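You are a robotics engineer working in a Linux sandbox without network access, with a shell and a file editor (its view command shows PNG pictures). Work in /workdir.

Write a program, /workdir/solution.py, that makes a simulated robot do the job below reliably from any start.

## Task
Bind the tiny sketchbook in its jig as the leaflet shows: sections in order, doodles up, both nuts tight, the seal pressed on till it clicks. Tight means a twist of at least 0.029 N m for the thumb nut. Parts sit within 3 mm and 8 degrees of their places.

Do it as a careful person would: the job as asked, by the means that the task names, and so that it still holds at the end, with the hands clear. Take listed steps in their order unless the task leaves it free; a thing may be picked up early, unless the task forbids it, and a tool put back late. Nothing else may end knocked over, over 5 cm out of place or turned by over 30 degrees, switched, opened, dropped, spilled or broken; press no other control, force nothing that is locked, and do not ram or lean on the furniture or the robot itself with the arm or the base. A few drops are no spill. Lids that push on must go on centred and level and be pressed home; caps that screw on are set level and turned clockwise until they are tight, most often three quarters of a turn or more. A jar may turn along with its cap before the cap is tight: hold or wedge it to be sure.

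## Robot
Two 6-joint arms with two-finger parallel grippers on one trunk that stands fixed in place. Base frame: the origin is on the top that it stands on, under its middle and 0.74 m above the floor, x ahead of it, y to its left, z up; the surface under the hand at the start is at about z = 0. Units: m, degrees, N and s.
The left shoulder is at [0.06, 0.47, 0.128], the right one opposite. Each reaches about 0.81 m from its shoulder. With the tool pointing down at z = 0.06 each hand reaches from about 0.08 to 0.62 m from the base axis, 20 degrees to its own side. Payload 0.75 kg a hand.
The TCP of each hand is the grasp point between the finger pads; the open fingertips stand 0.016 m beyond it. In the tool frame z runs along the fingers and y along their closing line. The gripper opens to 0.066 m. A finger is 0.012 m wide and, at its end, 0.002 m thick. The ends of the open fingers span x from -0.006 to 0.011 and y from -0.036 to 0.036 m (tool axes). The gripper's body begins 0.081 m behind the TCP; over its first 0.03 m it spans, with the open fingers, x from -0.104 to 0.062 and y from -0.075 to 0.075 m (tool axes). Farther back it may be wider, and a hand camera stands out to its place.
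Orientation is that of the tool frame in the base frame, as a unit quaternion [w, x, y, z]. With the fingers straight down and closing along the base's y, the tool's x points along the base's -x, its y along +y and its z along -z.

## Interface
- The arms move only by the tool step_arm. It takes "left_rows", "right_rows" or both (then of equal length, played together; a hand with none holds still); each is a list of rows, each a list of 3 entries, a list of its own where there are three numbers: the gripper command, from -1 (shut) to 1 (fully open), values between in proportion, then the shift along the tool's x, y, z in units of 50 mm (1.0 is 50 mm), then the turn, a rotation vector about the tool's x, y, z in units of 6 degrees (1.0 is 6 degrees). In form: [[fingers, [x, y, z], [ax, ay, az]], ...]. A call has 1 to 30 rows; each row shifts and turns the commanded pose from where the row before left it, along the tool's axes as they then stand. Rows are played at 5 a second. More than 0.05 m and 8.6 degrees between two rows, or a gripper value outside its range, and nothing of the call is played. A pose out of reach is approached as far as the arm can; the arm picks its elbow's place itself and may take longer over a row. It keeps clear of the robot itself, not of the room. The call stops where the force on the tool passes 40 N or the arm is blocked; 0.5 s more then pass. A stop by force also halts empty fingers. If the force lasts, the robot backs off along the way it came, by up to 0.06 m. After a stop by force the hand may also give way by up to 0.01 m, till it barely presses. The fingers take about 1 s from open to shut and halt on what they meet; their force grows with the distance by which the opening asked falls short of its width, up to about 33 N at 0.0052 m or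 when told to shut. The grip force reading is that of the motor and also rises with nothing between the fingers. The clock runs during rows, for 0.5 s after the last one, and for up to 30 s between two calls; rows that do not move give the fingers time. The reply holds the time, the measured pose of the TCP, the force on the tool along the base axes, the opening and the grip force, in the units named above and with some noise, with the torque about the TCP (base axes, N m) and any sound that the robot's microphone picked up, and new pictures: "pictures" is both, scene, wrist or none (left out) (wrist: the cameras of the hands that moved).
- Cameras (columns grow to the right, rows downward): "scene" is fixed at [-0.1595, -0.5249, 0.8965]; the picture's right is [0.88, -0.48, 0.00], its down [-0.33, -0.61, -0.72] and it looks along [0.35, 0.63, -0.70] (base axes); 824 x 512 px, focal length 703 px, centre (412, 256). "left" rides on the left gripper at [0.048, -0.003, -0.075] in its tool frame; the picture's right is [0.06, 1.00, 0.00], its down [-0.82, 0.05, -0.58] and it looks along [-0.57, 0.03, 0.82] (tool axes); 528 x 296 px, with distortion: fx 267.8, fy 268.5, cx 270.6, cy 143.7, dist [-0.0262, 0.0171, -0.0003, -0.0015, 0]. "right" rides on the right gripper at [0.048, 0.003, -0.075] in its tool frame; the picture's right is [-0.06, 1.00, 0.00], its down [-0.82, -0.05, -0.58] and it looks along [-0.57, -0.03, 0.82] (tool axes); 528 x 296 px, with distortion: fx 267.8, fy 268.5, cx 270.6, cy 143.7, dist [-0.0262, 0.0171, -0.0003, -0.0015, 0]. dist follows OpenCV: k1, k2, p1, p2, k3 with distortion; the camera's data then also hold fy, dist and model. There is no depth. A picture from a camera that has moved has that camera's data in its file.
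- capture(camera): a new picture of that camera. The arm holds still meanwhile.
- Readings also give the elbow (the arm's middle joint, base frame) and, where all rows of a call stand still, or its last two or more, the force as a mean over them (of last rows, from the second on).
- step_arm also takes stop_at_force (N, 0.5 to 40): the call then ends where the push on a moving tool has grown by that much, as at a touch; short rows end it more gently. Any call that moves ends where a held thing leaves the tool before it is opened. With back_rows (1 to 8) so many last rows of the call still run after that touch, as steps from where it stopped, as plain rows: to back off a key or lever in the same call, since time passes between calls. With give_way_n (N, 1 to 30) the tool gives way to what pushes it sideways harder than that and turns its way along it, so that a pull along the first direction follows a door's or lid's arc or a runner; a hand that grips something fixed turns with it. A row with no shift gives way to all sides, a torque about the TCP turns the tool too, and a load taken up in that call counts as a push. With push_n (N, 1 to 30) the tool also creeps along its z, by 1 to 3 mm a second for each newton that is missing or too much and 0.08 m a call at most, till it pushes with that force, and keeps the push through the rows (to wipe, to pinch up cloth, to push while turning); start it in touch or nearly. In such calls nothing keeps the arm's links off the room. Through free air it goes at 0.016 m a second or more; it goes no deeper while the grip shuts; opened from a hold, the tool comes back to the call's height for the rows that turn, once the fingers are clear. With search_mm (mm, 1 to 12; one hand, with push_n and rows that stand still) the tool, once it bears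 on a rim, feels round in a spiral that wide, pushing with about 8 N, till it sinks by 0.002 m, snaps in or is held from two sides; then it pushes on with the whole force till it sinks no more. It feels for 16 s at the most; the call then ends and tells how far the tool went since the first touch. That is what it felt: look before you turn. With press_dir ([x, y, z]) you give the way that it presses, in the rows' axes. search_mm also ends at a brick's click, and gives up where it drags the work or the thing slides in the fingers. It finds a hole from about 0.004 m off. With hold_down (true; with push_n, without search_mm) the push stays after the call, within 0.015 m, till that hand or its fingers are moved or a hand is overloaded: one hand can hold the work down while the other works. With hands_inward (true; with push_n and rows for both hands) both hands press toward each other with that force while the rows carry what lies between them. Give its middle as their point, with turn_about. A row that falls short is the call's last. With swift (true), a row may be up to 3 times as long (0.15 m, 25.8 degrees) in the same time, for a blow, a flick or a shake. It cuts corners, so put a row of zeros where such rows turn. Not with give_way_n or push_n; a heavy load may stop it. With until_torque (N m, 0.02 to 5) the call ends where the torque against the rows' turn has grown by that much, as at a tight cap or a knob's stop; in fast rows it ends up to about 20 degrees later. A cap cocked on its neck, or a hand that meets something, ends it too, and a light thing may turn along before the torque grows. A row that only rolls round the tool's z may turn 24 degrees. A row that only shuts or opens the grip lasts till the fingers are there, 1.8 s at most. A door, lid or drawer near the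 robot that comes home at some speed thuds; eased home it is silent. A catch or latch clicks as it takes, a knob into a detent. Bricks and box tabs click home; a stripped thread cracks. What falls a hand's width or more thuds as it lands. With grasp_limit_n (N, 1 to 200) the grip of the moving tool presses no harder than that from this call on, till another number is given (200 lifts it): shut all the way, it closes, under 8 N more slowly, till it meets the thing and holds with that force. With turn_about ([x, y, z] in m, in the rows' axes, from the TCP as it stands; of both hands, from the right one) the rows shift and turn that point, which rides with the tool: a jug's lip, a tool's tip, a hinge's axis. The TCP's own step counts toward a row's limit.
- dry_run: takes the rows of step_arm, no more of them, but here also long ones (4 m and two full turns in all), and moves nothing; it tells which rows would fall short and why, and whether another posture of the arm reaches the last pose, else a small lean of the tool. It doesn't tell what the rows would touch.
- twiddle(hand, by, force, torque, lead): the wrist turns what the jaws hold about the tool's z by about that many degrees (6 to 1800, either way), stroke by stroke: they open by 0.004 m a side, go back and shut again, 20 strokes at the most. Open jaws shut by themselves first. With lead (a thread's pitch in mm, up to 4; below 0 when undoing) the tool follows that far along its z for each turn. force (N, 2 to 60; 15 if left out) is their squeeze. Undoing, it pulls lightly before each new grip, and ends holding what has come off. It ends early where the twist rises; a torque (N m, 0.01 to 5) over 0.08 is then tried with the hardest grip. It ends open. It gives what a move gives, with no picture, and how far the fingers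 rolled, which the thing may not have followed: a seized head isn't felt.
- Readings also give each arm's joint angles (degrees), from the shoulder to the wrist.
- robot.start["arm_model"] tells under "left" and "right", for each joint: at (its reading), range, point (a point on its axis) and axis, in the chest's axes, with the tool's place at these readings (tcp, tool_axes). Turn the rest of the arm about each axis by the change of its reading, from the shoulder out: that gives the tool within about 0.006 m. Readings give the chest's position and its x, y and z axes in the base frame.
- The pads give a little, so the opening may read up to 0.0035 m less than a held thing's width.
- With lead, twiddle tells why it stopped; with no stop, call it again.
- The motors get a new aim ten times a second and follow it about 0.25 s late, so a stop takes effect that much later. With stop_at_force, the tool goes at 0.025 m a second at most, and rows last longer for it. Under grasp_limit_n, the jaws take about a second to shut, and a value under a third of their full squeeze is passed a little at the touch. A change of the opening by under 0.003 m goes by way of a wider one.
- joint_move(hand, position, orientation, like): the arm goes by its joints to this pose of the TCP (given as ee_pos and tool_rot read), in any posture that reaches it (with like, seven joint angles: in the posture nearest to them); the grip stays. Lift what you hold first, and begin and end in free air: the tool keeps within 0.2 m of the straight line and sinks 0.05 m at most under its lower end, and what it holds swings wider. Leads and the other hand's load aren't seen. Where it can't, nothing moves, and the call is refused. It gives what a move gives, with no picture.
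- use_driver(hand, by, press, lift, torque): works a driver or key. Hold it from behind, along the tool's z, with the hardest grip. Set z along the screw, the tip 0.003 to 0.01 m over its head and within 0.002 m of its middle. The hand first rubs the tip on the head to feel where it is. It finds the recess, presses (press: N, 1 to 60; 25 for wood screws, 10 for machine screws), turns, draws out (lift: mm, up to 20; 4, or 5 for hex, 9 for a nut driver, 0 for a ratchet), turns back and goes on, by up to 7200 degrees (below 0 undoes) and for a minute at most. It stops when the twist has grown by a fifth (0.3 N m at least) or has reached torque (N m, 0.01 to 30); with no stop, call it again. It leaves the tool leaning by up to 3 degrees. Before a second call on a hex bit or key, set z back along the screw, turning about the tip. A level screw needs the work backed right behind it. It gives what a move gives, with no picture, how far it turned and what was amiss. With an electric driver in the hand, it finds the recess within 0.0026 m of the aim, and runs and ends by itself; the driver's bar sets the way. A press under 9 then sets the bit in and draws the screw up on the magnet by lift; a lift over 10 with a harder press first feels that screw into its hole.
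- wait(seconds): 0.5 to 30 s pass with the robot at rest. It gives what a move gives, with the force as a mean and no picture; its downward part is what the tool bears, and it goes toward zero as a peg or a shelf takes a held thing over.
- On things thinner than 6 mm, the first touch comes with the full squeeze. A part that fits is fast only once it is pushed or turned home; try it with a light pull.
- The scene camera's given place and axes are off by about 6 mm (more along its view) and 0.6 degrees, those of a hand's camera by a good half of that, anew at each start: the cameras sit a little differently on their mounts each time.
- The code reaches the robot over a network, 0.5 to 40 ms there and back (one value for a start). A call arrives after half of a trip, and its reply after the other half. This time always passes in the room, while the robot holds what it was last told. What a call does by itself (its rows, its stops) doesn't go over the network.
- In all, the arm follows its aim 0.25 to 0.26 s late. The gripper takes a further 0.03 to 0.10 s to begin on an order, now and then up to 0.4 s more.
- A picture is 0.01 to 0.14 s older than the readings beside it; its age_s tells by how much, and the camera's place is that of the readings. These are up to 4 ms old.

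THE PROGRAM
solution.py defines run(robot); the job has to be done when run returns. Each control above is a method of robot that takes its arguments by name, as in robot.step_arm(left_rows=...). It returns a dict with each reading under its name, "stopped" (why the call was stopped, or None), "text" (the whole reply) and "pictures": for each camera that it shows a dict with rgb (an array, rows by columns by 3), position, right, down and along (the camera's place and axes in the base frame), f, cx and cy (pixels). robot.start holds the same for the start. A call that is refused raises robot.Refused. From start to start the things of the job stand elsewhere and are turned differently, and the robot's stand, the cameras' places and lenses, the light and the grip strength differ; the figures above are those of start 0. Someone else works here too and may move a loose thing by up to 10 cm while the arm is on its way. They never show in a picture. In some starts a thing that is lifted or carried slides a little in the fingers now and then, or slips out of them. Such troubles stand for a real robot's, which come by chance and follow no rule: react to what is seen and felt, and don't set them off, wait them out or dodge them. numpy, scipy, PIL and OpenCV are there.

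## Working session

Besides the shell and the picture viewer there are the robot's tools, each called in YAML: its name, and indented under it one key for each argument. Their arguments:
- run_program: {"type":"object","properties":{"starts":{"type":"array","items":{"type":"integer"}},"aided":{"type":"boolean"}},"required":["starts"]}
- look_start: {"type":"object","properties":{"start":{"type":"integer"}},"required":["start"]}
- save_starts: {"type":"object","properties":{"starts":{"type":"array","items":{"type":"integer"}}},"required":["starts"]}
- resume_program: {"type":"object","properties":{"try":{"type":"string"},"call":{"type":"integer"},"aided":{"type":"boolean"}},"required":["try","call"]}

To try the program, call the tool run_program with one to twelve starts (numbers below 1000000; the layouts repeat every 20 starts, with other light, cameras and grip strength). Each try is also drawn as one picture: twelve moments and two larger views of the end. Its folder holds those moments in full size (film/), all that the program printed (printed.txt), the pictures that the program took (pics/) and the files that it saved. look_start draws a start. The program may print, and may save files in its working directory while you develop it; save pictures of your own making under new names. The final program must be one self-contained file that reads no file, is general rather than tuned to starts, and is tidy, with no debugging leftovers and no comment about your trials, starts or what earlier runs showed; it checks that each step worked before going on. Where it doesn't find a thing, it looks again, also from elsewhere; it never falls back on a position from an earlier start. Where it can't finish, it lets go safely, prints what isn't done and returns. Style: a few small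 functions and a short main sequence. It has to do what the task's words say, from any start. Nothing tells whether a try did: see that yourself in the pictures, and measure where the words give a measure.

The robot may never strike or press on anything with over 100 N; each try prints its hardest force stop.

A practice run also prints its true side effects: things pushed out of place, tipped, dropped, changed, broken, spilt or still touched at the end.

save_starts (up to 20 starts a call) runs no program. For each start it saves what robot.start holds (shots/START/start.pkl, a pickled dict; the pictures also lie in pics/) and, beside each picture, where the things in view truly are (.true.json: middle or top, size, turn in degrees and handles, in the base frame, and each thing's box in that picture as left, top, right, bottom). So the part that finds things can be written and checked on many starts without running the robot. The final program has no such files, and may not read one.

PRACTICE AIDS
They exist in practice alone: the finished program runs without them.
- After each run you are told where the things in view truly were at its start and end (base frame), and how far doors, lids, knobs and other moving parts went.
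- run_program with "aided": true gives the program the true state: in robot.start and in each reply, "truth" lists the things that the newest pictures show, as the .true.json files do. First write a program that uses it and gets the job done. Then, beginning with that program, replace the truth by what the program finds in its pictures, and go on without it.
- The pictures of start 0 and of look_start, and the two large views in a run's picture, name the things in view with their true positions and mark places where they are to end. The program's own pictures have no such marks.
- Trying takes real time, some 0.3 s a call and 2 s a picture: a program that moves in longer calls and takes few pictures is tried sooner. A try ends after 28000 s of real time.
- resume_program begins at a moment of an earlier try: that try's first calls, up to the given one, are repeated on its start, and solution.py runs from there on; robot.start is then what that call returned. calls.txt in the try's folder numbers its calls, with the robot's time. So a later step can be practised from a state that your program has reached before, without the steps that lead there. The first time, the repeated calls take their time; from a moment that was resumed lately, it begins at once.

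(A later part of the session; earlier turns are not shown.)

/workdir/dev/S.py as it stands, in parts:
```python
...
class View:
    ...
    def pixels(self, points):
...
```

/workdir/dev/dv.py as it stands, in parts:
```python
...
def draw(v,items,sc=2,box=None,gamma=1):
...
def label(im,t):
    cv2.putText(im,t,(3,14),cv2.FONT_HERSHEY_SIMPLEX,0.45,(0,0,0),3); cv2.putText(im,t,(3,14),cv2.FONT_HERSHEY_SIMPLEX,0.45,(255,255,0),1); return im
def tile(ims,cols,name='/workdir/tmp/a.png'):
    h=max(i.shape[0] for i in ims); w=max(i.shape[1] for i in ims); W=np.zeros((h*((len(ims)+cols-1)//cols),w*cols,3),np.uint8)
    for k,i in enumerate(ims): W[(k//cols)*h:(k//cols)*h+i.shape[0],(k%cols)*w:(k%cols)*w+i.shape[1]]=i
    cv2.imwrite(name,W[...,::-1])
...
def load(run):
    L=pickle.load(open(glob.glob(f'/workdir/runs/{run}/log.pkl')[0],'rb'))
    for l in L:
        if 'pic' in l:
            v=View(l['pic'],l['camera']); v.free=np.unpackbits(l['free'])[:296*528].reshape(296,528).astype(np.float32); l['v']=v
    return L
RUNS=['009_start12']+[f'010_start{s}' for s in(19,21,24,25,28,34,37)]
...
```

```bash
cd /workdir/dev; ls -la . src; cat build.py; cat src/a_geom.py src/b_shapes.py src/c_view.py
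```

```text
.:
total 156
drwxr-xr-x 3 agent agent  4096 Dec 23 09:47 .
drwxr-xr-x 8 agent agent  4096 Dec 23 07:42 ..
-rw-r--r-- 1 agent agent 17538 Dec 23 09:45 S.py
-rw-r--r-- 1 agent agent  1799 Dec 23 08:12 ba1.py
-rw-r--r-- 1 agent agent  1884 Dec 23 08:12 ba2.py
-rw-r--r-- 1 agent agent   250 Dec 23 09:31 build.py
-rw-r--r-- 1 agent agent  1204 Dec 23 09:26 cal1.py
-rw-r--r-- 1 agent agent   530 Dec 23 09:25 col1.py
-rw-r--r-- 1 agent agent   478 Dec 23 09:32 dbg.py
-rw-r--r-- 1 agent agent  2573 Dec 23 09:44 dv.py
-rw-r--r-- 1 agent agent  1471 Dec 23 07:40 e1.py
-rw-r--r-- 1 agent agent  1119 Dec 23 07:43 e2.py
-rw-r--r-- 1 agent agent  1648 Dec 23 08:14 e3.py
-rw-r--r-- 1 agent agent  1793 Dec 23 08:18 e4.py
-rw-r--r-- 1 agent agent  1992 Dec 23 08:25 e5.py
-rw-r--r-- 1 agent agent  2636 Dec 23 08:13 fing.py
-rw-r--r-- 1 agent agent  2732 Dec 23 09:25 geo1.py
-rw-r--r-- 1 agent agent  1568 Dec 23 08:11 kin.py
-rw-r--r-- 1 agent agent   952 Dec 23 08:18 kin_.py
-rw-r--r-- 1 agent agent   998 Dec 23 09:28 lay.py
-rw-r--r-- 1 agent agent  1877 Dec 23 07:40 lib0.py
-rw-r--r-- 1 agent agent   813 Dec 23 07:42 mont.py
drwxr-xr-x 2 agent agent  4096 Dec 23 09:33 src
-rw-r--r-- 1 agent agent   313 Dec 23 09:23 t1.py
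-rw-r--r-- 1 agent agent   768 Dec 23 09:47 t10.py
-rw-r--r-- 1 agent agent   564 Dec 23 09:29 t2.py
-rw-r--r-- 1 agent agent   679 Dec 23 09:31 t3.py
-rw-r--r-- 1 agent agent   575 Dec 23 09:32 t4.py
-rw-r--r-- 1 agent agent   672 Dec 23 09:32 t5.py
-rw-r--r-- 1 agent agent   933 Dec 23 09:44 t6.py
-rw-r--r-- 1 agent agent   192 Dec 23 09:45 t7.py
-rw-r--r-- 1 agent agent  2721 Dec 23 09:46 t8.py
-rw-r--r-- 1 agent agent   933 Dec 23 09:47 t9.py
-rw-r--r-- 1 agent agent  3772 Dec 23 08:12 vis0.py
-rw-r--r-- 1 agent agent  2470 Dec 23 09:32 x1.py

src:
total 36
drwxr-xr-x 2 agent agent 4096 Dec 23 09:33 .
drwxr-xr-x 3 agent agent 4096 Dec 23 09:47 ..
-rw-r--r-- 1 agent agent 1637 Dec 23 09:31 a_geom.py
-rw-r--r-- 1 agent agent 2024 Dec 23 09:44 b_shapes.py
-rw-r--r-- 1 agent agent 4583 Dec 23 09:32 c_view.py
-rw-r--r-- 1 agent agent 6456 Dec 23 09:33 d_arm.py
-rw-r--r-- 1 agent agent 2838 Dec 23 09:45 e_calib.py
import sys,glob
src=''.join(open(f).read() for f in sorted(glob.glob('/workdir/dev/src/[a-z]_*.py')))
for f in sys.argv[1:]: src+='\n'+open(f).read()
open('/workdir/solution.py','w').write(src.rstrip()+'\n'); open('/workdir/dev/S.py','w').write(src)
"""Binds the tiny sketchbook in its jig.

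The left arm assembles; the right arm passes it what lies beyond its reach. Poses are 4 x 4 matrices in the base
frame. The frame of a part sits in the middle of its underside, with z up and y toward the spine. The frame of a hand
sits between the fingertips, with z up the fingers, x along their closing line and y toward the camera.
"""
import cv2
import numpy as np
from scipy.optimize import least_squares
from scipy.spatial.transform import Rotation

MM, DEG = 1e-3, np.pi / 180


class Trouble(Exception):
    """A step did not work."""


# ---------------------------------------------------------------- poses

def pose(place=(0, 0, 0), turn=(0, 0, 0)):
    T = np.eye(4)
    T[:3, :3], T[:3, 3] = cv2.Rodrigues(np.array(turn, float))[0], place
    return T


def shift(x=0, y=0, z=0):
    return pose((x, y, z))


def upright(place, yaw=0):
    return pose(place, (0, 0, yaw))


def inverse(T):
    return np.linalg.inv(T)


def apply(T, points):
    return np.asarray(points) @ T[:3, :3].T + T[:3, 3]


def vector(T):
    """The place and the rotation vector of a pose."""
    return np.r_[T[:3, 3], Rotation.from_matrix(T[:3, :3]).as_rotvec()]


def nudge(x):
    return pose(x[:3], x[3:])


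def yaw_of(T):
    return np.arctan2(T[1, 0] - T[0, 1], T[0, 0] + T[1, 1])


def tilt_of(T):
    return np.arccos(np.clip(T[2, 2], -1, 1))


def levelled(T):
    return upright(T[:3, 3], yaw_of(T))


def apart(A, B):
    """The distance between two poses along the table."""
    return np.linalg.norm(A[:2, 3] - B[:2, 3])


def wrap(angle):
    return (angle + np.pi) % (2 * np.pi) - np.pi


# ---------------------------------------------------------------- shapes
# Edges are rows of a point and a direction; seen from outside, the thing lies to the left of that direction.

def line(a, b, count):
    a, b = np.array(a, float), np.array(b, float)
    along = (np.arange(count)[:, None] + 0.5) / count
    return np.c_[a + (b - a) * along, np.tile((b - a) / np.linalg.norm(b - a), (count, 1))]


def circle(x, y, z, radius, count, hole=False):
    angle = 2 * np.pi * np.arange(count) / count
    c, s, sign = np.cos(angle), np.sin(angle), -1 if hole else 1
    return np.c_[x + radius * c, y + radius * s, z + 0 * c, -sign * s, sign * c, 0 * c]


def rectangle(width, depth, z, pitch, y=0, corner=1 * MM):
    w, d = width / 2, depth / 2
    sides = [((corner - w, -d), (w - corner, -d)), ((w, corner - d), (w, d - corner)),
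             ((w - corner, d), (corner - w, d)), ((-w, d - corner), (-w, corner - d))]
    return np.vstack([line((a[0], a[1] + y, z), (b[0], b[1] + y, z), max(2, int(np.hypot(*np.subtract(b, a)) / pitch)))
                      for a, b in sides])


def finger_edges(width):
    """The outlines of both fingers in the hand's frame: inner edge, tip, outer edge."""
    edges = []
    for side in (1, -1):
        corners = [[side * (width / 2 + 2.76 * MM), -11 * MM, 30 * MM], [side * width / 2, -0.9 * MM, 0],
                   [side * width / 2, 9.1 * MM, 0], [side * (width / 2 + 2 * MM), 9.1 * MM, 0],
                   [side * (width / 2 + 14.8 * MM), 15.3 * MM, 30 * MM]]
        for i, count in ((0, 14), (1, 8), (3, 14)):
            edges.append(line(corners[i], corners[i + 1], count) * [1, 1, 1, -side, -side, -side])
    return np.vstack(edges)


JIG_TOP, JIG_BED = 20 * MM, 32.5 * MM
BAR_Y = 42.4 * MM
JIG_EDGES = np.vstack([rectangle(50.7 * MM, 6.2 * MM, JIG_TOP + 0.6 * MM, 2 * MM, BAR_Y),
                       rectangle(110 * MM, 140.2 * MM, JIG_TOP, 5 * MM, corner=5 * MM),
                       rectangle(44.9 * MM, 39.1 * MM, JIG_BED, 2.5 * MM, corner=3 * MM)])


# ---------------------------------------------------------------- pictures

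def spread(side, height, tilt, yaw):
    """How far a pose may be off, in mm and degrees."""
    return np.array([side * MM, side * MM, height * MM, tilt * DEG, tilt * DEG, yaw * DEG])


class View:
    """A picture of a hand's camera, and where that camera was."""

    def __init__(self, picture, camera):
        self.rgb, self.camera = picture["rgb"].astype(np.float32), camera
        self.focal = np.array([picture["f"], picture.get("fy", picture["f"])])
        self.centre = np.array([picture["cx"], picture["cy"]]) - 0.5
        self.distortion = np.array(picture.get("dist", np.zeros(5)))
        self.free = np.ones(self.rgb.shape[:2], np.float32)

    def pixels(self, points):
        P = apply(inverse(self.camera), points)
        x, y = np.moveaxis(np.clip(P[..., :2] / np.maximum(P[..., 2:], 1e-3), -2, 2), -1, 0)
        k1, k2, p1, p2, k3 = self.distortion
        r = x * x + y * y
        gain = 1 + r * (k1 + r * (k2 + r * k3))
        bent = [x * gain + 2 * p1 * x * y + p2 * (r + 2 * x * x), y * gain + p1 * (r + 2 * y * y) + 2 * p2 * x * y]
        return np.stack(bent, -1) * self.focal + self.centre

    def on_plane(self, pixels, height):
        """Where the rays of these pixels meet a level plane."""
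        flat = ((np.asarray(pixels, float) - self.centre) / self.focal).reshape(-1, 1, 2)
        flat = cv2.undistortPoints(flat, np.eye(3), self.distortion).reshape(-1, 2)
        rays, eye = np.c_[flat, np.ones(len(flat))] @ self.camera[:3, :3].T, self.camera[:3, 3]
        return eye + rays * (height - eye[2]) / np.minimum(rays[:, 2:], -0.05)

    @staticmethod
    def sample(image, pixels):
        return cv2.remap(image, pixels.astype(np.float32), None, cv2.INTER_CUBIC)

    def hide(self, pixels):
        """Marks the convex hull of these pixels as not to be looked at."""
        hidden = np.zeros(self.free.shape, np.uint8)
        cv2.fillConvexPoly(hidden, cv2.convexHull(pixels.round().astype(np.int32)), 1)
        self.free[cv2.dilate(hidden, np.ones((7, 7))) > 0] = 0

    def seen(self, pixels):
        inside = np.all((pixels > 3) & (pixels < np.array(self.free.shape[::-1]) - 4), axis=-1)
        return inside & (self.sample(self.free, pixels[None])[0] > 0.5)

    def search(self, T, edges, reach, mask=None):
        """Looks across each edge for the nearest strong step: of colour, or out of the mask if one is given."""
        points = apply(T, edges[:, :3])
        at = self.pixels(points)
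        along = self.pixels(points + 0.1 * MM * edges[:, 3:] @ T[:3, :3].T) - at
        along /= np.linalg.norm(along, axis=1, keepdims=True) + 1e-9
        out = along[:, ::-1] * [-1, 1]
        offsets = np.arange(-reach - 1, reach + 1.1, 0.5)
        grid = at[:, None] + offsets[:, None] * out[:, None]
        profile = sum(self.sample(self.rgb if mask is None else mask, grid + k * along[:, None]) for k in (-1, 0, 1))
        step = (profile[:, :-2] - profile[:, 2:]) / 3
        step = np.linalg.norm(step, axis=2) if mask is None else 50 * step
        best = np.argmax((step * np.exp(-0.5 * (offsets[1:-1] / reach) ** 2))[:, 1:-1], axis=1) + 1
        a, b, c = (step[np.arange(len(best)), best + k] for k in (-1, 0, 1))
        offset = offsets[best + 1] + 0.5 * np.clip(0.5 * (a - c) / np.minimum(a - 2 * b + c, -1e-6), -1, 1)
        return at + offset[:, None] * out, out, (b > 2) & (b >= np.maximum(a, c)) & self.seen(at)

    def fit(self, edges, T, doubt, reaches, mask=None, prior=None):
        """Moves a pose till its edges lie on those in the picture. Gives it and the share of edges that do."""
        prior = T if prior is None else prior
        for reach in reaches:
            found, out, ok = self.search(T, edges, reach, mask)
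            for _ in range(4):
                inside = inverse(self.camera) @ T
                P = apply(inside, edges[:, :3])
                miss = np.sum((self.pixels(apply(T, edges[:, :3])) - found) * out, axis=1)
                slope = np.c_[out, -np.sum(out * P[:, :2], axis=1) / P[:, 2]] * self.focal[0] / P[:, 2:] @ inside[:3, :3]
                J = np.c_[slope, np.cross(edges[:, :3], slope)]
                weight = ok / (1 + (4 * miss / reach) ** 2) / (0.5 * reach) ** 2
                pull = J.T @ (weight * miss) + vector(inverse(prior) @ T) / doubt ** 2
                T = T @ nudge(-np.linalg.solve(J.T * weight @ J + np.diag(doubt ** -2), pull))
        seen = self.seen(found).sum()
        return T, np.sum(ok & (np.abs(miss) < 0.7)) / max(seen, 0.4 * len(edges))
```

```bash
cd /workdir/dev; cat src/d_arm.py src/e_calib.py dbg.py x1.py dv.py
```

```text
# ---------------------------------------------------------------- arms

JOINTS = [0, 1, 3, 4, 5, 6]
TOOL_TO_HAND = np.array([[0, 1, 0, 0], [1, 0, 0, 0], [0, 0, -1, 16 * MM], [0, 0, 0, 1]])
OPEN = 66 * MM
FRICTION = np.array([0.18, 0.7, 0.5, 0.2, 0.37, 0.35]) * DEG  # how far each joint trails its command


class Arm:
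    def __init__(self, robot, side):
        self.robot, self.side = robot, side
        model, chest = robot.start["arm_model"][side], np.array(robot.start["chest position"])
        self.zero, self.limits = np.radians(model["at"])[JOINTS], np.radians(model["range"])[JOINTS]
        self.pivots, self.axes = np.array(model["point"])[JOINTS] + chest, np.array(model["axis"])[JOINTS]
        self.axes /= np.linalg.norm(self.axes, axis=1, keepdims=True)
        self.home = pose(model["tcp"] + chest, Rotation.from_matrix(np.transpose(model["tool_axes"])).as_rotvec())
        self.offsets = np.zeros(6)                           # true joint angles less those read
        self.bias = np.array([0, -0.5, 0, 0, 0, 0]) * DEG    # command less angle where a joint is slack
        self.read(robot.start)
        self.aim, self.opening = self.angles, OPEN
        picture = robot.start["pictures"][side]
        axes = Rotation.from_matrix(np.transpose([picture["right"], picture["down"], picture["along"]]))
        self.mount = inverse(self.hand) @ pose(picture["position"], axes.as_rotvec())
        self.mount_by_fingers(picture)

    def forward(self, angles):
        """The hand's pose at these joint angles, and its Jacobian."""
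        T, axes, pivots = np.eye(4), [], []
        for axis, pivot, angle in zip(self.axes, self.pivots, angles - self.zero):
            axes.append(T[:3, :3] @ axis)
            pivots.append(apply(T, pivot))
            T = T @ pose(pivot, axis * angle) @ pose(-pivot)
        T = T @ self.home @ TOOL_TO_HAND
        return T, np.c_[np.cross(axes, T[:3, 3] - pivots), axes].T

    def backward(self, goal, angles=None):
        """The joint angles for a pose of the hand, or None where it has none."""
        if angles is None:
            bearing = np.arctan2(*(goal[:3, 3] - self.pivots[0])[1::-1])
            sign = np.sign(self.axes[0, 2])
            angles = np.array([sign * bearing, 0.2, 1.8, 0, 1.1, sign * wrap(bearing - yaw_of(goal) + np.pi / 2)])
        for _ in range(40):
            T, J = self.forward(angles)
            miss = np.r_[goal[:3, 3] - T[:3, 3], vector(goal @ inverse(T))[3:]]
            if np.abs(miss).max() < 1e-6:
                return np.r_[angles[:5], wrap(angles[5])]
            step = np.linalg.lstsq(J, miss, rcond=None)[0]
            angles = angles + step * min(1, 0.3 / np.abs(step).max())
        return None

    def reaches(self, *goals):
        margin = np.array([5, 5, 18, 60, 5, 5]) * DEG
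        angles = [self.backward(goal) for goal in goals]
        return all(q is not None and np.all((q > self.limits[:, 0] + margin) & (q < self.limits[:, 1] - margin))
                   for q in angles)

    def read(self, reply):
        w, x, y, z = reply[self.side + "_tool_rot"]
        tool = pose(reply[self.side + "_ee_pos"], Rotation.from_quat([x, y, z, w]).as_rotvec())
        self.angles = self.backward(tool @ TOOL_TO_HAND, np.radians(reply[self.side + "_joint angles"])[JOINTS])
        self.width, self.reply = reply[self.side + "_grip_width"], reply

    @property
    def hand(self):
        return self.forward(self.angles + self.offsets)[0]

    def play(self, commands, **options):
        """Sends joint commands as rows. A call that was cut short leaves the command where the arm stands."""
        for first in range(0, len(commands), 30):
            tools = [self.forward(q)[0] @ inverse(TOOL_TO_HAND) for q in [self.aim, *commands[first:first + 30]]]
            steps = [vector(inverse(a) @ b) for a, b in zip(tools, tools[1:])]
            rows = [[2 * self.opening / OPEN - 1, (s[:3] / 0.05).tolist(), (s[3:] / (6 * DEG)).tolist()] for s in steps]
            self.read(self.robot.step_arm(**{self.side + "_rows": rows}, **options))
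            if self.reply["stopped"] or any("out of reach" in key for key in self.reply):
                self.aim = self.angles
                return False
            self.aim = commands[first:first + 30][-1]
        return True

    def move(self, *goals, speed=1.0, learn=True, **options):
        """Goes through these poses, each joint led by its friction, and leaves the joints slack at the last one."""
        commands, start = [], self.angles
        for goal in goals:
            if not self.reaches(goal):
                raise Trouble(f"the {self.side} arm does not reach {goal[:3, 3].round(3)}")
            end = self.backward(goal) - self.offsets
            travel = end - start
            length = max(np.abs(travel).max() / (5 * DEG), *(
                np.linalg.norm(part) / most for q in (start, end)
                for part, most in zip(np.split(self.forward(q)[1] @ travel, 2), (35 * MM, 6.5 * DEG))))
            count = int(length / speed) + 2
            pace = np.minimum(1, np.minimum(np.arange(count), np.arange(count)[::-1]) / 2 + 0.5)
            lead = self.bias + FRICTION * np.tanh(travel / (0.1 * DEG))
            commands += [start + travel * done + lead for done in np.cumsum(pace) / pace.sum()]
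            start = end
        if not self.play(commands + [commands[-1], end + self.bias], **options):
            raise Trouble(f"the {self.side} arm was stopped: {self.reply['stopped'] or 'out of reach'}")
        if learn:
            self.bias = self.bias + 0.4 * (end - self.angles) * (np.abs(travel) > 1 * DEG)

    def mount_by_fingers(self, picture):
        """Corrects the camera's place on the hand from where the fingers show."""
        view = View(picture, self.mount)
        dark = -np.log(view.rgb.mean(axis=2) + 25)
        hand, _ = view.fit(finger_edges(self.width), np.eye(4), spread(20, 20, 0.4, 0.4), (25, 16, 10, 6, 3, 2), dark)
        self.mount = inverse(hand) @ self.mount

    def look(self):
        self.play([self.aim], pictures="wrist")
        hand = self.hand
        view = View(self.reply["pictures"][self.side], hand @ self.mount)
        for finger in np.split(finger_edges(self.width), 2):
            outline = view.pixels(apply(hand, finger[:, :3]))
            ends, roots = outline[[0, -1]], outline[[13, -14]]
            view.hide(np.vstack([outline, ends + 8 * (ends - roots)]))
        return view


# ---------------------------------------------------------------- calibration on the jig

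def gaze(arm, eye, target):
    """The pose of the hand that puts its camera at eye, with target just beyond the fingertips in the picture."""
    way = np.subtract(target, eye)
    pitch = np.arctan2(np.hypot(*way[:2]), -way[2]) - 28 * DEG
    return upright(eye, np.arctan2(way[1], way[0]) + np.pi / 2) @ pose(turn=(-pitch, 0, 0)) @ pose(-arm.mount[:3, 3])


def blobs(view, mask, height):
    """The patches of a mask as rectangles on a level plane: middle, yaw of the long side, length, width."""
    for contour in cv2.findContours(mask.astype(np.uint8), cv2.RETR_EXTERNAL, cv2.CHAIN_APPROX_NONE)[0]:
        if len(contour) >= 12:
            middle, size, angle = cv2.minAreaRect((view.on_plane(contour[:, 0], height)[:, :2] / MM).astype(np.float32))
            yield np.array(middle) * MM, (angle + 90 * (size[1] > size[0])) * DEG, max(size) * MM, min(size) * MM


def sight_jig(view, expected=None):
    """The jig's pose, looked for about the expected one or else from its red bar, or None."""
    if expected is None:
        r, g, b = np.moveaxis(cv2.GaussianBlur(view.rgb, (0, 0), 0.6) + 4, 2, 0)
        bars = blobs(view, (r > 1.7 * g) & (b > 0.58 * g) & (r > 1.7 * b), JIG_TOP)
        guesses = [upright((*middle, 0), yaw + way) @ shift(y=-BAR_Y) for middle, yaw, length, width in bars
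                   for way in (0, np.pi) if 35 * MM < length < 70 * MM and width < 12 * MM]
    else:
        guesses = [expected @ shift(x * MM, y * MM) for x in range(-27, 28, 9) for y in range(-27, 28, 9)]
    fits = [view.fit(JIG_EDGES, T, spread(10, 10, 3, 4), (8, 6, 4, 3, 2, 1.5)) for T in guesses]
    return max(fits + [(None, 0.6)], key=lambda fit: fit[1])[0]


def calibrate(arms, sightings, jig):
    """Fits the joints' offsets and the cameras' mounts to sightings of the jig. Gives the jig's pose."""
    doubt = np.r_[np.tile(np.r_[[1.5 * DEG] * 6, spread(0.3, 0.3, 0.3, 0.3)], 2), 0.1, 0.1, 0.1]
    placed = lambda x: upright((jig[0, 3] + x[24], jig[1, 3] + x[25], 0), yaw_of(jig) + x[26])

    def misses(x):
        errors, own = [x / doubt], dict(zip(arms, x[:24].reshape(2, 2, 6)))
        for arm, angles, seen in sightings:
            T = inverse(placed(x)) @ arm.forward(angles + own[arm][0])[0] @ nudge(own[arm][1]) @ arm.mount @ seen
            errors.append(vector(T) / spread(0.4, 0.5, 0.2, 0.15) * (0.18 / np.linalg.norm(seen[:3, 3])) ** 2)
        return np.concatenate(errors)

    x = least_squares(misses, np.zeros(27), x_scale=doubt, max_nfev=4).x
    x = least_squares(misses, x, x_scale=doubt, loss="soft_l1", f_scale=2, max_nfev=8).x
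    for arm, (offsets, mount) in zip(arms, x[:24].reshape(2, 2, 6)):
        arm.offsets, arm.mount = offsets, nudge(mount) @ arm.mount
    return placed(x), misses(x)


import pickle,time
np.set_printoptions(precision=3,suppress=True,linewidth=170)
LOG=[]
def fmt(T):
    x=vector(T); return f'{np.round(x[:3]*1e3,1)} {np.round(x[3:]/DEG,1)}'
def keep(arm,v,tag,**kw):
    LOG.append(dict(tag=tag,side=arm.side,pic=arm.reply['pictures'][arm.side],camera=v.camera,free=np.packbits(v.free>0),hand=arm.hand,angles=arm.angles,width=arm.width,truth=arm.reply.get('truth'),time=arm.reply['time'],**kw))
def save(): pickle.dump(LOG,open('log.pkl','wb'))
def run(robot):
    try: go(robot)
    finally: save()
def go(robot):
    L,R=Arm(robot,'left'),Arm(robot,'right'); things={}
    LOG.append(dict(tag='start',start=robot.start))
    def note(r):
        for t in r.get('truth',[]):
            if 'centre' in t: things[(t['name'],tuple(np.round(t['centre'],2)))]=t
    def mv(a,T,tag):
        a.move(T); v=a.look(); note(a.reply); keep(a,v,tag,goal=T); return v
    SUR=lambda y,x=0.22: upright((x,y,0.185),np.pi/2)@pose(turn=(15*DEG,0,0))
    R.move(SUR(-0.3))
    def cal(a,eyes,jig,shared):
        S=[]
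        for e in eyes:
            v=mv(a,gaze(a,e,jig[:3,3]+[0,0,0.02]),'jig'); T=sight_jig(v)
            print(a.side,'jig',None if T is None else fmt(T),'err',fmt(inverse(LOG[-1]['goal'])@a.hand))
            if T is not None: S.append((a.angles,inverse(v.camera)@T))
        m=a.mount; jig,res=calibrate(a,S,jig,shared); print('offsets',a.offsets/DEG,'mount',fmt(a.mount@inverse(m)),'jig',fmt(jig),'rms',np.sqrt((res[:-15].reshape(-1,6)**2).mean(0)))
        return jig
    jig=sight_jig(mv(L,SUR(0.16),'first'))
    if jig is None: print('no jig'); return
    jig=levelled(jig); jig[2,3]=0
    jig=cal(L,apply(jig,[(-0.02,-0.07,0.18),(-0.09,0,0.2),(-0.07,0.1,0.17),(0.06,0.04,0.21),(0,0.075,0.17)]),jig,False)
    for y in(0.16,0.33,0.5): mv(L,SUR(y),'survey')
    def visit(A,names,side):
        for t in list(things.values()):
            c=np.array(t['centre'])
            if t['name'] not in names or (c[1]>0.08)!=side: continue
            T=upright((c[0],c[1],t['foot_top_z'][1]),np.radians(t['yaw']+90)+(0 if side else np.pi))
            if t['name']=='back cover':
                T=upright(T[:3,3],0)
            try:
                mv(A,T@shift(0,0.01,0.085),'hover'); LOG[-1]['t']=t
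                mv(A,T@shift(0,0.005,0.02),'close'); LOG[-1]['t']=t; print(t['name'],'err',fmt(inverse(LOG[-1]['goal'])@A.hand))
                A.move(T@shift(0,0.01,0.06))
            except Trouble as e: print(t['name'],e)
    visit(L,('back cover','page section'),True)
    L.move(upright((0.27,0.42,0.15),0))
    cal(R,[(0.36,-0.1,0.28),(0.28,-0.06,0.22),(0.15,0.0,0.24),(0.2,-0.06,0.31)],jig,True)
    for y in(-0.05,-0.2): mv(R,SUR(y,0.24),'survey')
    visit(R,('page section','front cover','spine strip','thumb nut','round seal'),False)
    LOG[0].update(things=list(things.values()),jig=jig,cal={a.side:(a.offsets,a.mount) for a in(L,R)}); print('bias',L.bias/DEG,R.bias/DEG,'time',R.reply['time'])
from S import *
import pickle
np.set_printoptions(precision=3,suppress=True,linewidth=170)
class Fake:
    def __init__(s,st): s.start=st
def draw(v,items,sc=2,box=None,gamma=1):
    rgb=255*(v.rgb/255)**gamma*(0.6+0.4*v.free[...,None])
    im=cv2.resize(rgb.astype(np.uint8),None,fx=sc,fy=sc,interpolation=cv2.INTER_CUBIC)
    for uv,col in items:
        for u in uv:
            if np.all(np.abs(u)<2000): cv2.circle(im,tuple(np.round(((u+0.5)*sc-0.5)*8).astype(int)),8,col,-1,cv2.LINE_AA,3)
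    if box is not None:
        x,y,r=box; x=int(np.clip(x,r,528-r)); y=int(np.clip(y,r,296-r)); im=im[int((y-r)*sc):int((y+r)*sc),int((x-r)*sc):int((x+r)*sc)]
    return np.ascontiguousarray(im)
def label(im,t):
    cv2.putText(im,t,(3,14),cv2.FONT_HERSHEY_SIMPLEX,0.45,(0,0,0),3); cv2.putText(im,t,(3,14),cv2.FONT_HERSHEY_SIMPLEX,0.45,(255,255,0),1); return im
def tile(ims,cols,name='/workdir/tmp/a.png'):
    h=max(i.shape[0] for i in ims); w=max(i.shape[1] for i in ims); W=np.zeros((h*((len(ims)+cols-1)//cols),w*cols,3),np.uint8)
    for k,i in enumerate(ims): W[(k//cols)*h:(k//cols)*h+i.shape[0],(k%cols)*w:(k%cols)*w+i.shape[1]]=i
    cv2.imwrite(name,W[...,::-1])
def fmt(T):
    x=vector(T); return f'{np.round(x[:3]*1e3,1)} {np.round(x[3:]/DEG,1)}'
import glob
def load(run):
    L=pickle.load(open(glob.glob(f'/workdir/runs/{run}/log.pkl')[0],'rb'))
    for l in L:
        if 'pic' in l:
            v=View(l['pic'],l['camera']); v.free=np.unpackbits(l['free'])[:296*528].reshape(296,528).astype(np.float32); l['v']=v
    return L
RUNS=['009_start12']+[f'010_start{s}' for s in(19,21,24,25,28,34,37)]
def recal(run,verbose=False):
    L=load(run); A={h:Arm(Fake(L[0]['start']),h) for h in('left','right')}; S=[]; jig=None; sc=[]
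    for l in L:
        if l['tag'] in('jig','first'):
            a=A[l['side']]; l['v'].camera=a.forward(l['angles'])[0]@a.mount; T=sight_jig(l['v'],jig)
            if T is not None:
                S.append((a,l['angles'],inverse(l['v'].camera)@T)); jig=levelled(T) if jig is None else jig
                sc.append(round(l['v'].fit(JIG_EDGES,T,spread(1,1,1,1),(1.5,))[1],2))
            else: sc.append(None)
    m={h:a.mount for h,a in A.items()}
    jig,res=calibrate(list(A.values()),S,jig)
    if verbose: print(run,np.array(sc),'\n  ',fmt(jig),[(np.round(a.offsets/DEG,1),fmt(a.mount@inverse(m[h]))) for h,a in A.items()],np.round(np.abs(res[27:].reshape(-1,6)).max(1),1))
    for l in L:
        if 'v' in l: a=A[l['side']]; l['hand']=a.forward(l['angles']+a.offsets)[0]; l['v'].camera=l['hand']@a.mount
    return L,A,jig
```

```bash
cd /workdir; ls runs tmp; cat dev/t8.py dev/t9.py dev/t10.py
```

```text
runs:
002_start1
003_start0
004_start0
005_start10
005_start11
005_start16
005_start2
005_start3
005_start8
006_start1
007_start1
008_start0
008_start12
008_start19
009_start12
010_start19
010_start21
010_start24
010_start25
010_start28
010_start34
010_start37

tmp:
009_start12.pkl
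010_start19.pkl
010_start21.pkl
010_start24.pkl
010_start25.pkl
010_start28.pkl
010_start34.pkl
010_start37.pkl
Ts.pkl
a.png
b.png
cols.pkl
m0.png
m1.png
m2.png
m3.png
pagesT.pkl
from dv import *
PAGE=np.vstack([rectangle(45*MM,41.2*MM,2*MM,2.5*MM,corner=3*MM)]+[circle(s*16*MM,16*MM,2*MM,2.3*MM,10,True) for s in(-1,1)])
def uvl(c): c=np.log(c+3); return np.array([c[0]-c[1],c[2]-c[1],c.mean()])
rows=[]
for run in RUNS:
    L,jig=pickle.load(open(f'/workdir/tmp/{run}.pkl','rb')); W={}
    ring=apply(jig,rectangle(.15,.17,0,.005)[:,:3])
    for h in('left','right'):
        c=[]
        for l in L:
            if l['tag']=='jig' and l['side']==h:
                p=l['v'].pixels(ring); c.append(l['v'].sample(l['v'].rgb,p[None])[0][l['v'].seen(p)])
        W[h]=np.median(np.vstack(c),0)
    print(run,W)
    V=[l for l in L if l['tag'] in('survey','hover','close')]
    for l in L:
        if l['tag']!='close': continue
        t=l['t']; v=l['v']; T=upright((t['centre'][0]+jig[0,3]-[x for x in L[0]['things'] if 'jig' in x['name']][0]['centre'][0],t['centre'][1],t['foot_top_z'][0]),np.radians(t['yaw']+90)); n=t['name']
        if t['tilt']>3: continue
        if n=='page section':
            T,sc=max([v.fit(PAGE,T@shift(x*MM,y*MM),spread(10,3,1,3),(6,4,2,1.5)) for x in(-4,0,4) for y in(-4,0,4)],key=lambda f:f[1])
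            P=np.array([[x*MM,y*MM,2*MM] for x in range(-10,11,2) for y in(13,15,17)])
        elif 'cover' in n: P=np.array([[x*MM,y*MM,2*MM] for x in range(-10,11,2) for y in(-10,0,10)])
        elif 'strip' in n: P=np.array([[x*MM,0,3*MM] for x in range(-8,9,2)])
        else: continue
        for k in V:
            p=k['v'].pixels(apply(T,P))
            if k['side']==l['side'] and k['v'].seen(p).all() and('page' in n or k is l): rows.append((run,n,id(l),k['tag'],uvl(np.median(k['v'].sample(k['v'].rgb,p[None])[0],0))-uvl(W[k['side']])))
    for k in V:
        if k['tag']=='survey':
            for n,P in(('jigwood',apply(jig,[[.04,-.05,.02],[-.04,-.05,.02],[0,0,.032]])),('table',np.array([[.15,y,0] for y in np.arange(-.3,.3,.05)]))):
                p=k['v'].pixels(P)
                for c in k['v'].sample(cv2.GaussianBlur(k['v'].rgb,(0,0),2),p[None])[0][k['v'].seen(p)]: rows.append((run,n,0,'',uvl(c)-uvl(W[k['side']])))
im=np.full((900,1500,3),255,np.uint8)
for run,n,i,tag,c in rows:
    col=np.clip(np.exp(np.array([c[0],0,c[1]])-(c[0]+c[1])/3+min(c[2],.2))*130,0,255)
    for p in((int(450+c[0]*450),int(350-c[1]*300)),(int(1200+c[1]*150),int(300-c[2]*300))):
        cv2.circle(im,p,3,tuple(col.tolist()),-1 if 'page' in n else 1)
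for u in np.arange(-1,1.1,.25): cv2.putText(im,f'{u:.2f}',(int(450+u*450),890),0,.4,(0,0,0))
for u in np.arange(-1.75,1.1,.25): cv2.putText(im,f'{u:.2f}',(0,int(350-u*300)),0,.4,(0,0,0)); cv2.putText(im,f'{u:.2f}',(920,int(300-u*300)),0,.4,(0,0,0))
tile([im],1); pickle.dump(rows,open('/workdir/tmp/cols.pkl','wb'))
from dv import *
ims=[]
for run in RUNS:
    L,jig=pickle.load(open(f'/workdir/tmp/{run}.pkl','rb')); row=[]
    T=[t for t in L[0]['things'] if t['name']=='thumb nut'][-1:]+[t for t in L[0]['things'] if t['name'] in('round seal',)][:1]+[t for t in L[0]['things'] if t['name'] in('spine strip',)][:1]
    for t in T:
        S=[l for l in L if l['tag']=='survey' and l['side']=='right' and l['v'].seen(l['v'].pixels(np.array([t['centre']])))[0]][:1]
        H=[l for l in L if l['tag'] in('hover','close') and l['t']['centre']==t['centre']]
        for l in (S+H+[None]*3)[:3]:
            if l is None: row.append(np.zeros((5,5,3),np.uint8)); continue
            p=l['v'].pixels(np.array(t['centre'])); r=int(0.028*268/np.linalg.norm(l['v'].camera[:3,3]-t['centre']))
            row.append(cv2.resize(draw(l['v'],[],1,(*p,r)),(160,160),interpolation=cv2.INTER_CUBIC))
    ims+=(row+[np.zeros((5,5,3),np.uint8)]*9)[:9]
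tile(ims,9)
from dv import *
PAGE=np.vstack([rectangle(45*MM,41.2*MM,2*MM,2.5*MM,corner=3*MM)]+[circle(s*16*MM,16*MM,2*MM,2.3*MM,10,True) for s in(-1,1)])
for run in RUNS:
    L,jig=pickle.load(open(f'/workdir/tmp/{run}.pkl','rb')); E={'left':[],'right':[]}
    for l in L:
        if l['tag']!='close' or l['t']['name']!='page section' or l['t']['tilt']>1: continue
        t=l['t']; v=l['v']; T0=upright((*t['centre'][:2],0.015),np.radians(t['yaw']+90))
        T,sc=max([v.fit(PAGE,T0@shift(x*MM,y*MM),spread(10,5,5,5),(6,4,2,1.5)) for x in range(-12,13,4) for y in range(-12,13,4)],key=lambda f:f[1])
        E[l['side']].append(np.r_[(T-T0)[:3,3]*1e3,vector(T@inverse(T0))[3:]/DEG,sc])
    for h in E: print(run,h,np.round(np.mean(E[h],0),1),'sd',np.round(np.std(E[h],0),1))
```

View /workdir/start0/pics/000_scene.png

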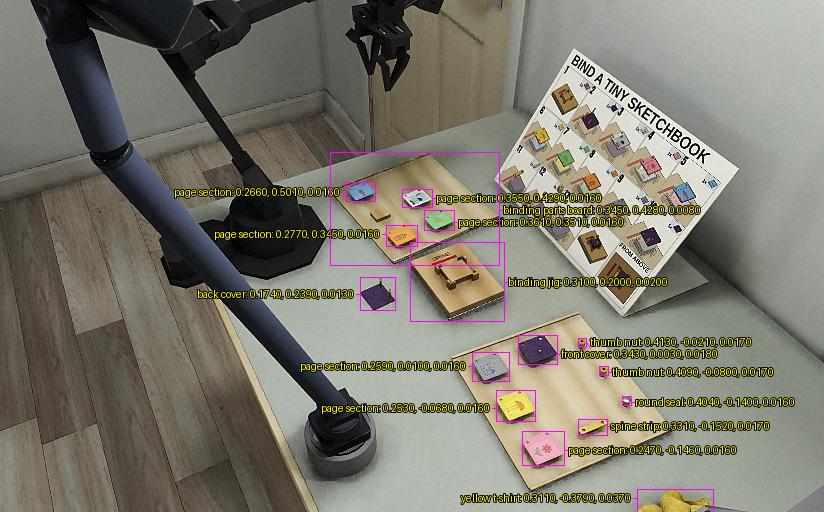

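```bash
cd /workdir/dev; cat > t11.py <<'E'
from dv import *
ims=[]
for run in RUNS[:8]:
    L,jig=pickle.load(open(f'/workdir/tmp/{run}.pkl','rb'))
    for n in('back cover','front cover','spine strip'):
        H=[l for l in L if l['tag']=='close' and l['t']['name']==n]
        if not H: ims.append(np.zeros((5,5,3),np.uint8)); continue
        l=H[0]; t=l['t']; p=l['v'].pixels(np.array(t['centre'])); 
        ims.append(label(cv2.resize(draw(l['v'],[],2,(*p,100),gamma=0.6),(300,300),interpolation=cv2.INTER_AREA),run))
        if run==RUNS[0]: print(t)
tile(ims[:20],6)
L,jig=pickle.load(open(f'/workdir/tmp/{RUNS[0]}.pkl','rb'))
for t in L[0]['things']:
    if t['name'] in('binding jig','thumb nut','round seal','binding parts board'): print(t)
E
python t11.py
```

```text
{'name': 'back cover', 'centre': [0.24, 0.279, 0.019], 'size': [0.044, 0.05, 0.026], 'yaw': -171.0, 'tilt': 0, 'foot_top_z': [0.006, 0.032]}
{'name': 'front cover', 'centre': [0.33, -0.085, 0.018], 'size': [0.044, 0.05, 0.006], 'yaw': -90.0, 'tilt': 0, 'foot_top_z': [0.015, 0.021]}
{'name': 'spine strip', 'centre': [0.331, -0.241, 0.017], 'size': [0.01, 0.046, 0.003], 'yaw': -90.0, 'tilt': 0, 'foot_top_z': [0.015, 0.018]}
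{'name': 'thumb nut', 'centre': [0.402, -0.103, 0.017], 'size': [0.012, 0.012, 0.009], 'yaw': -90.0, 'tilt': 0, 'foot_top_z': [0.012, 0.021]}
{'name': 'thumb nut', 'centre': [0.402, -0.163, 0.017], 'size': [0.012, 0.012, 0.009], 'yaw': -90.0, 'tilt': 0, 'foot_top_z': [0.012, 0.021]}
{'name': 'round seal', 'centre': [0.403, -0.223, 0.016], 'size': [0.012, 0.012, 0.008], 'yaw': -90.0, 'tilt': 0, 'foot_top_z': [0.012, 0.02]}
{'name': 'binding jig', 'centre': [0.31, 0.1, 0.02], 'size': [0.14, 0.11, 0.04], 'yaw': -90.0, 'tilt': 0, 'foot_top_z': [0.0, 0.04]}
{'name': 'binding parts board', 'centre': [0.32, -0.163, 0.008], 'size': [0.25, 0.24, 0.015], 'yaw': -90.0, 'tilt': 0, 'foot_top_z': [0.0, 0.015]}
{'name': 'binding parts board', 'centre': [0.355, 0.351, 0.008], 'size': [0.25, 0.24, 0.015], 'yaw': -85.0, 'tilt': 0, 'foot_top_z': [0.0, 0.015]}
```

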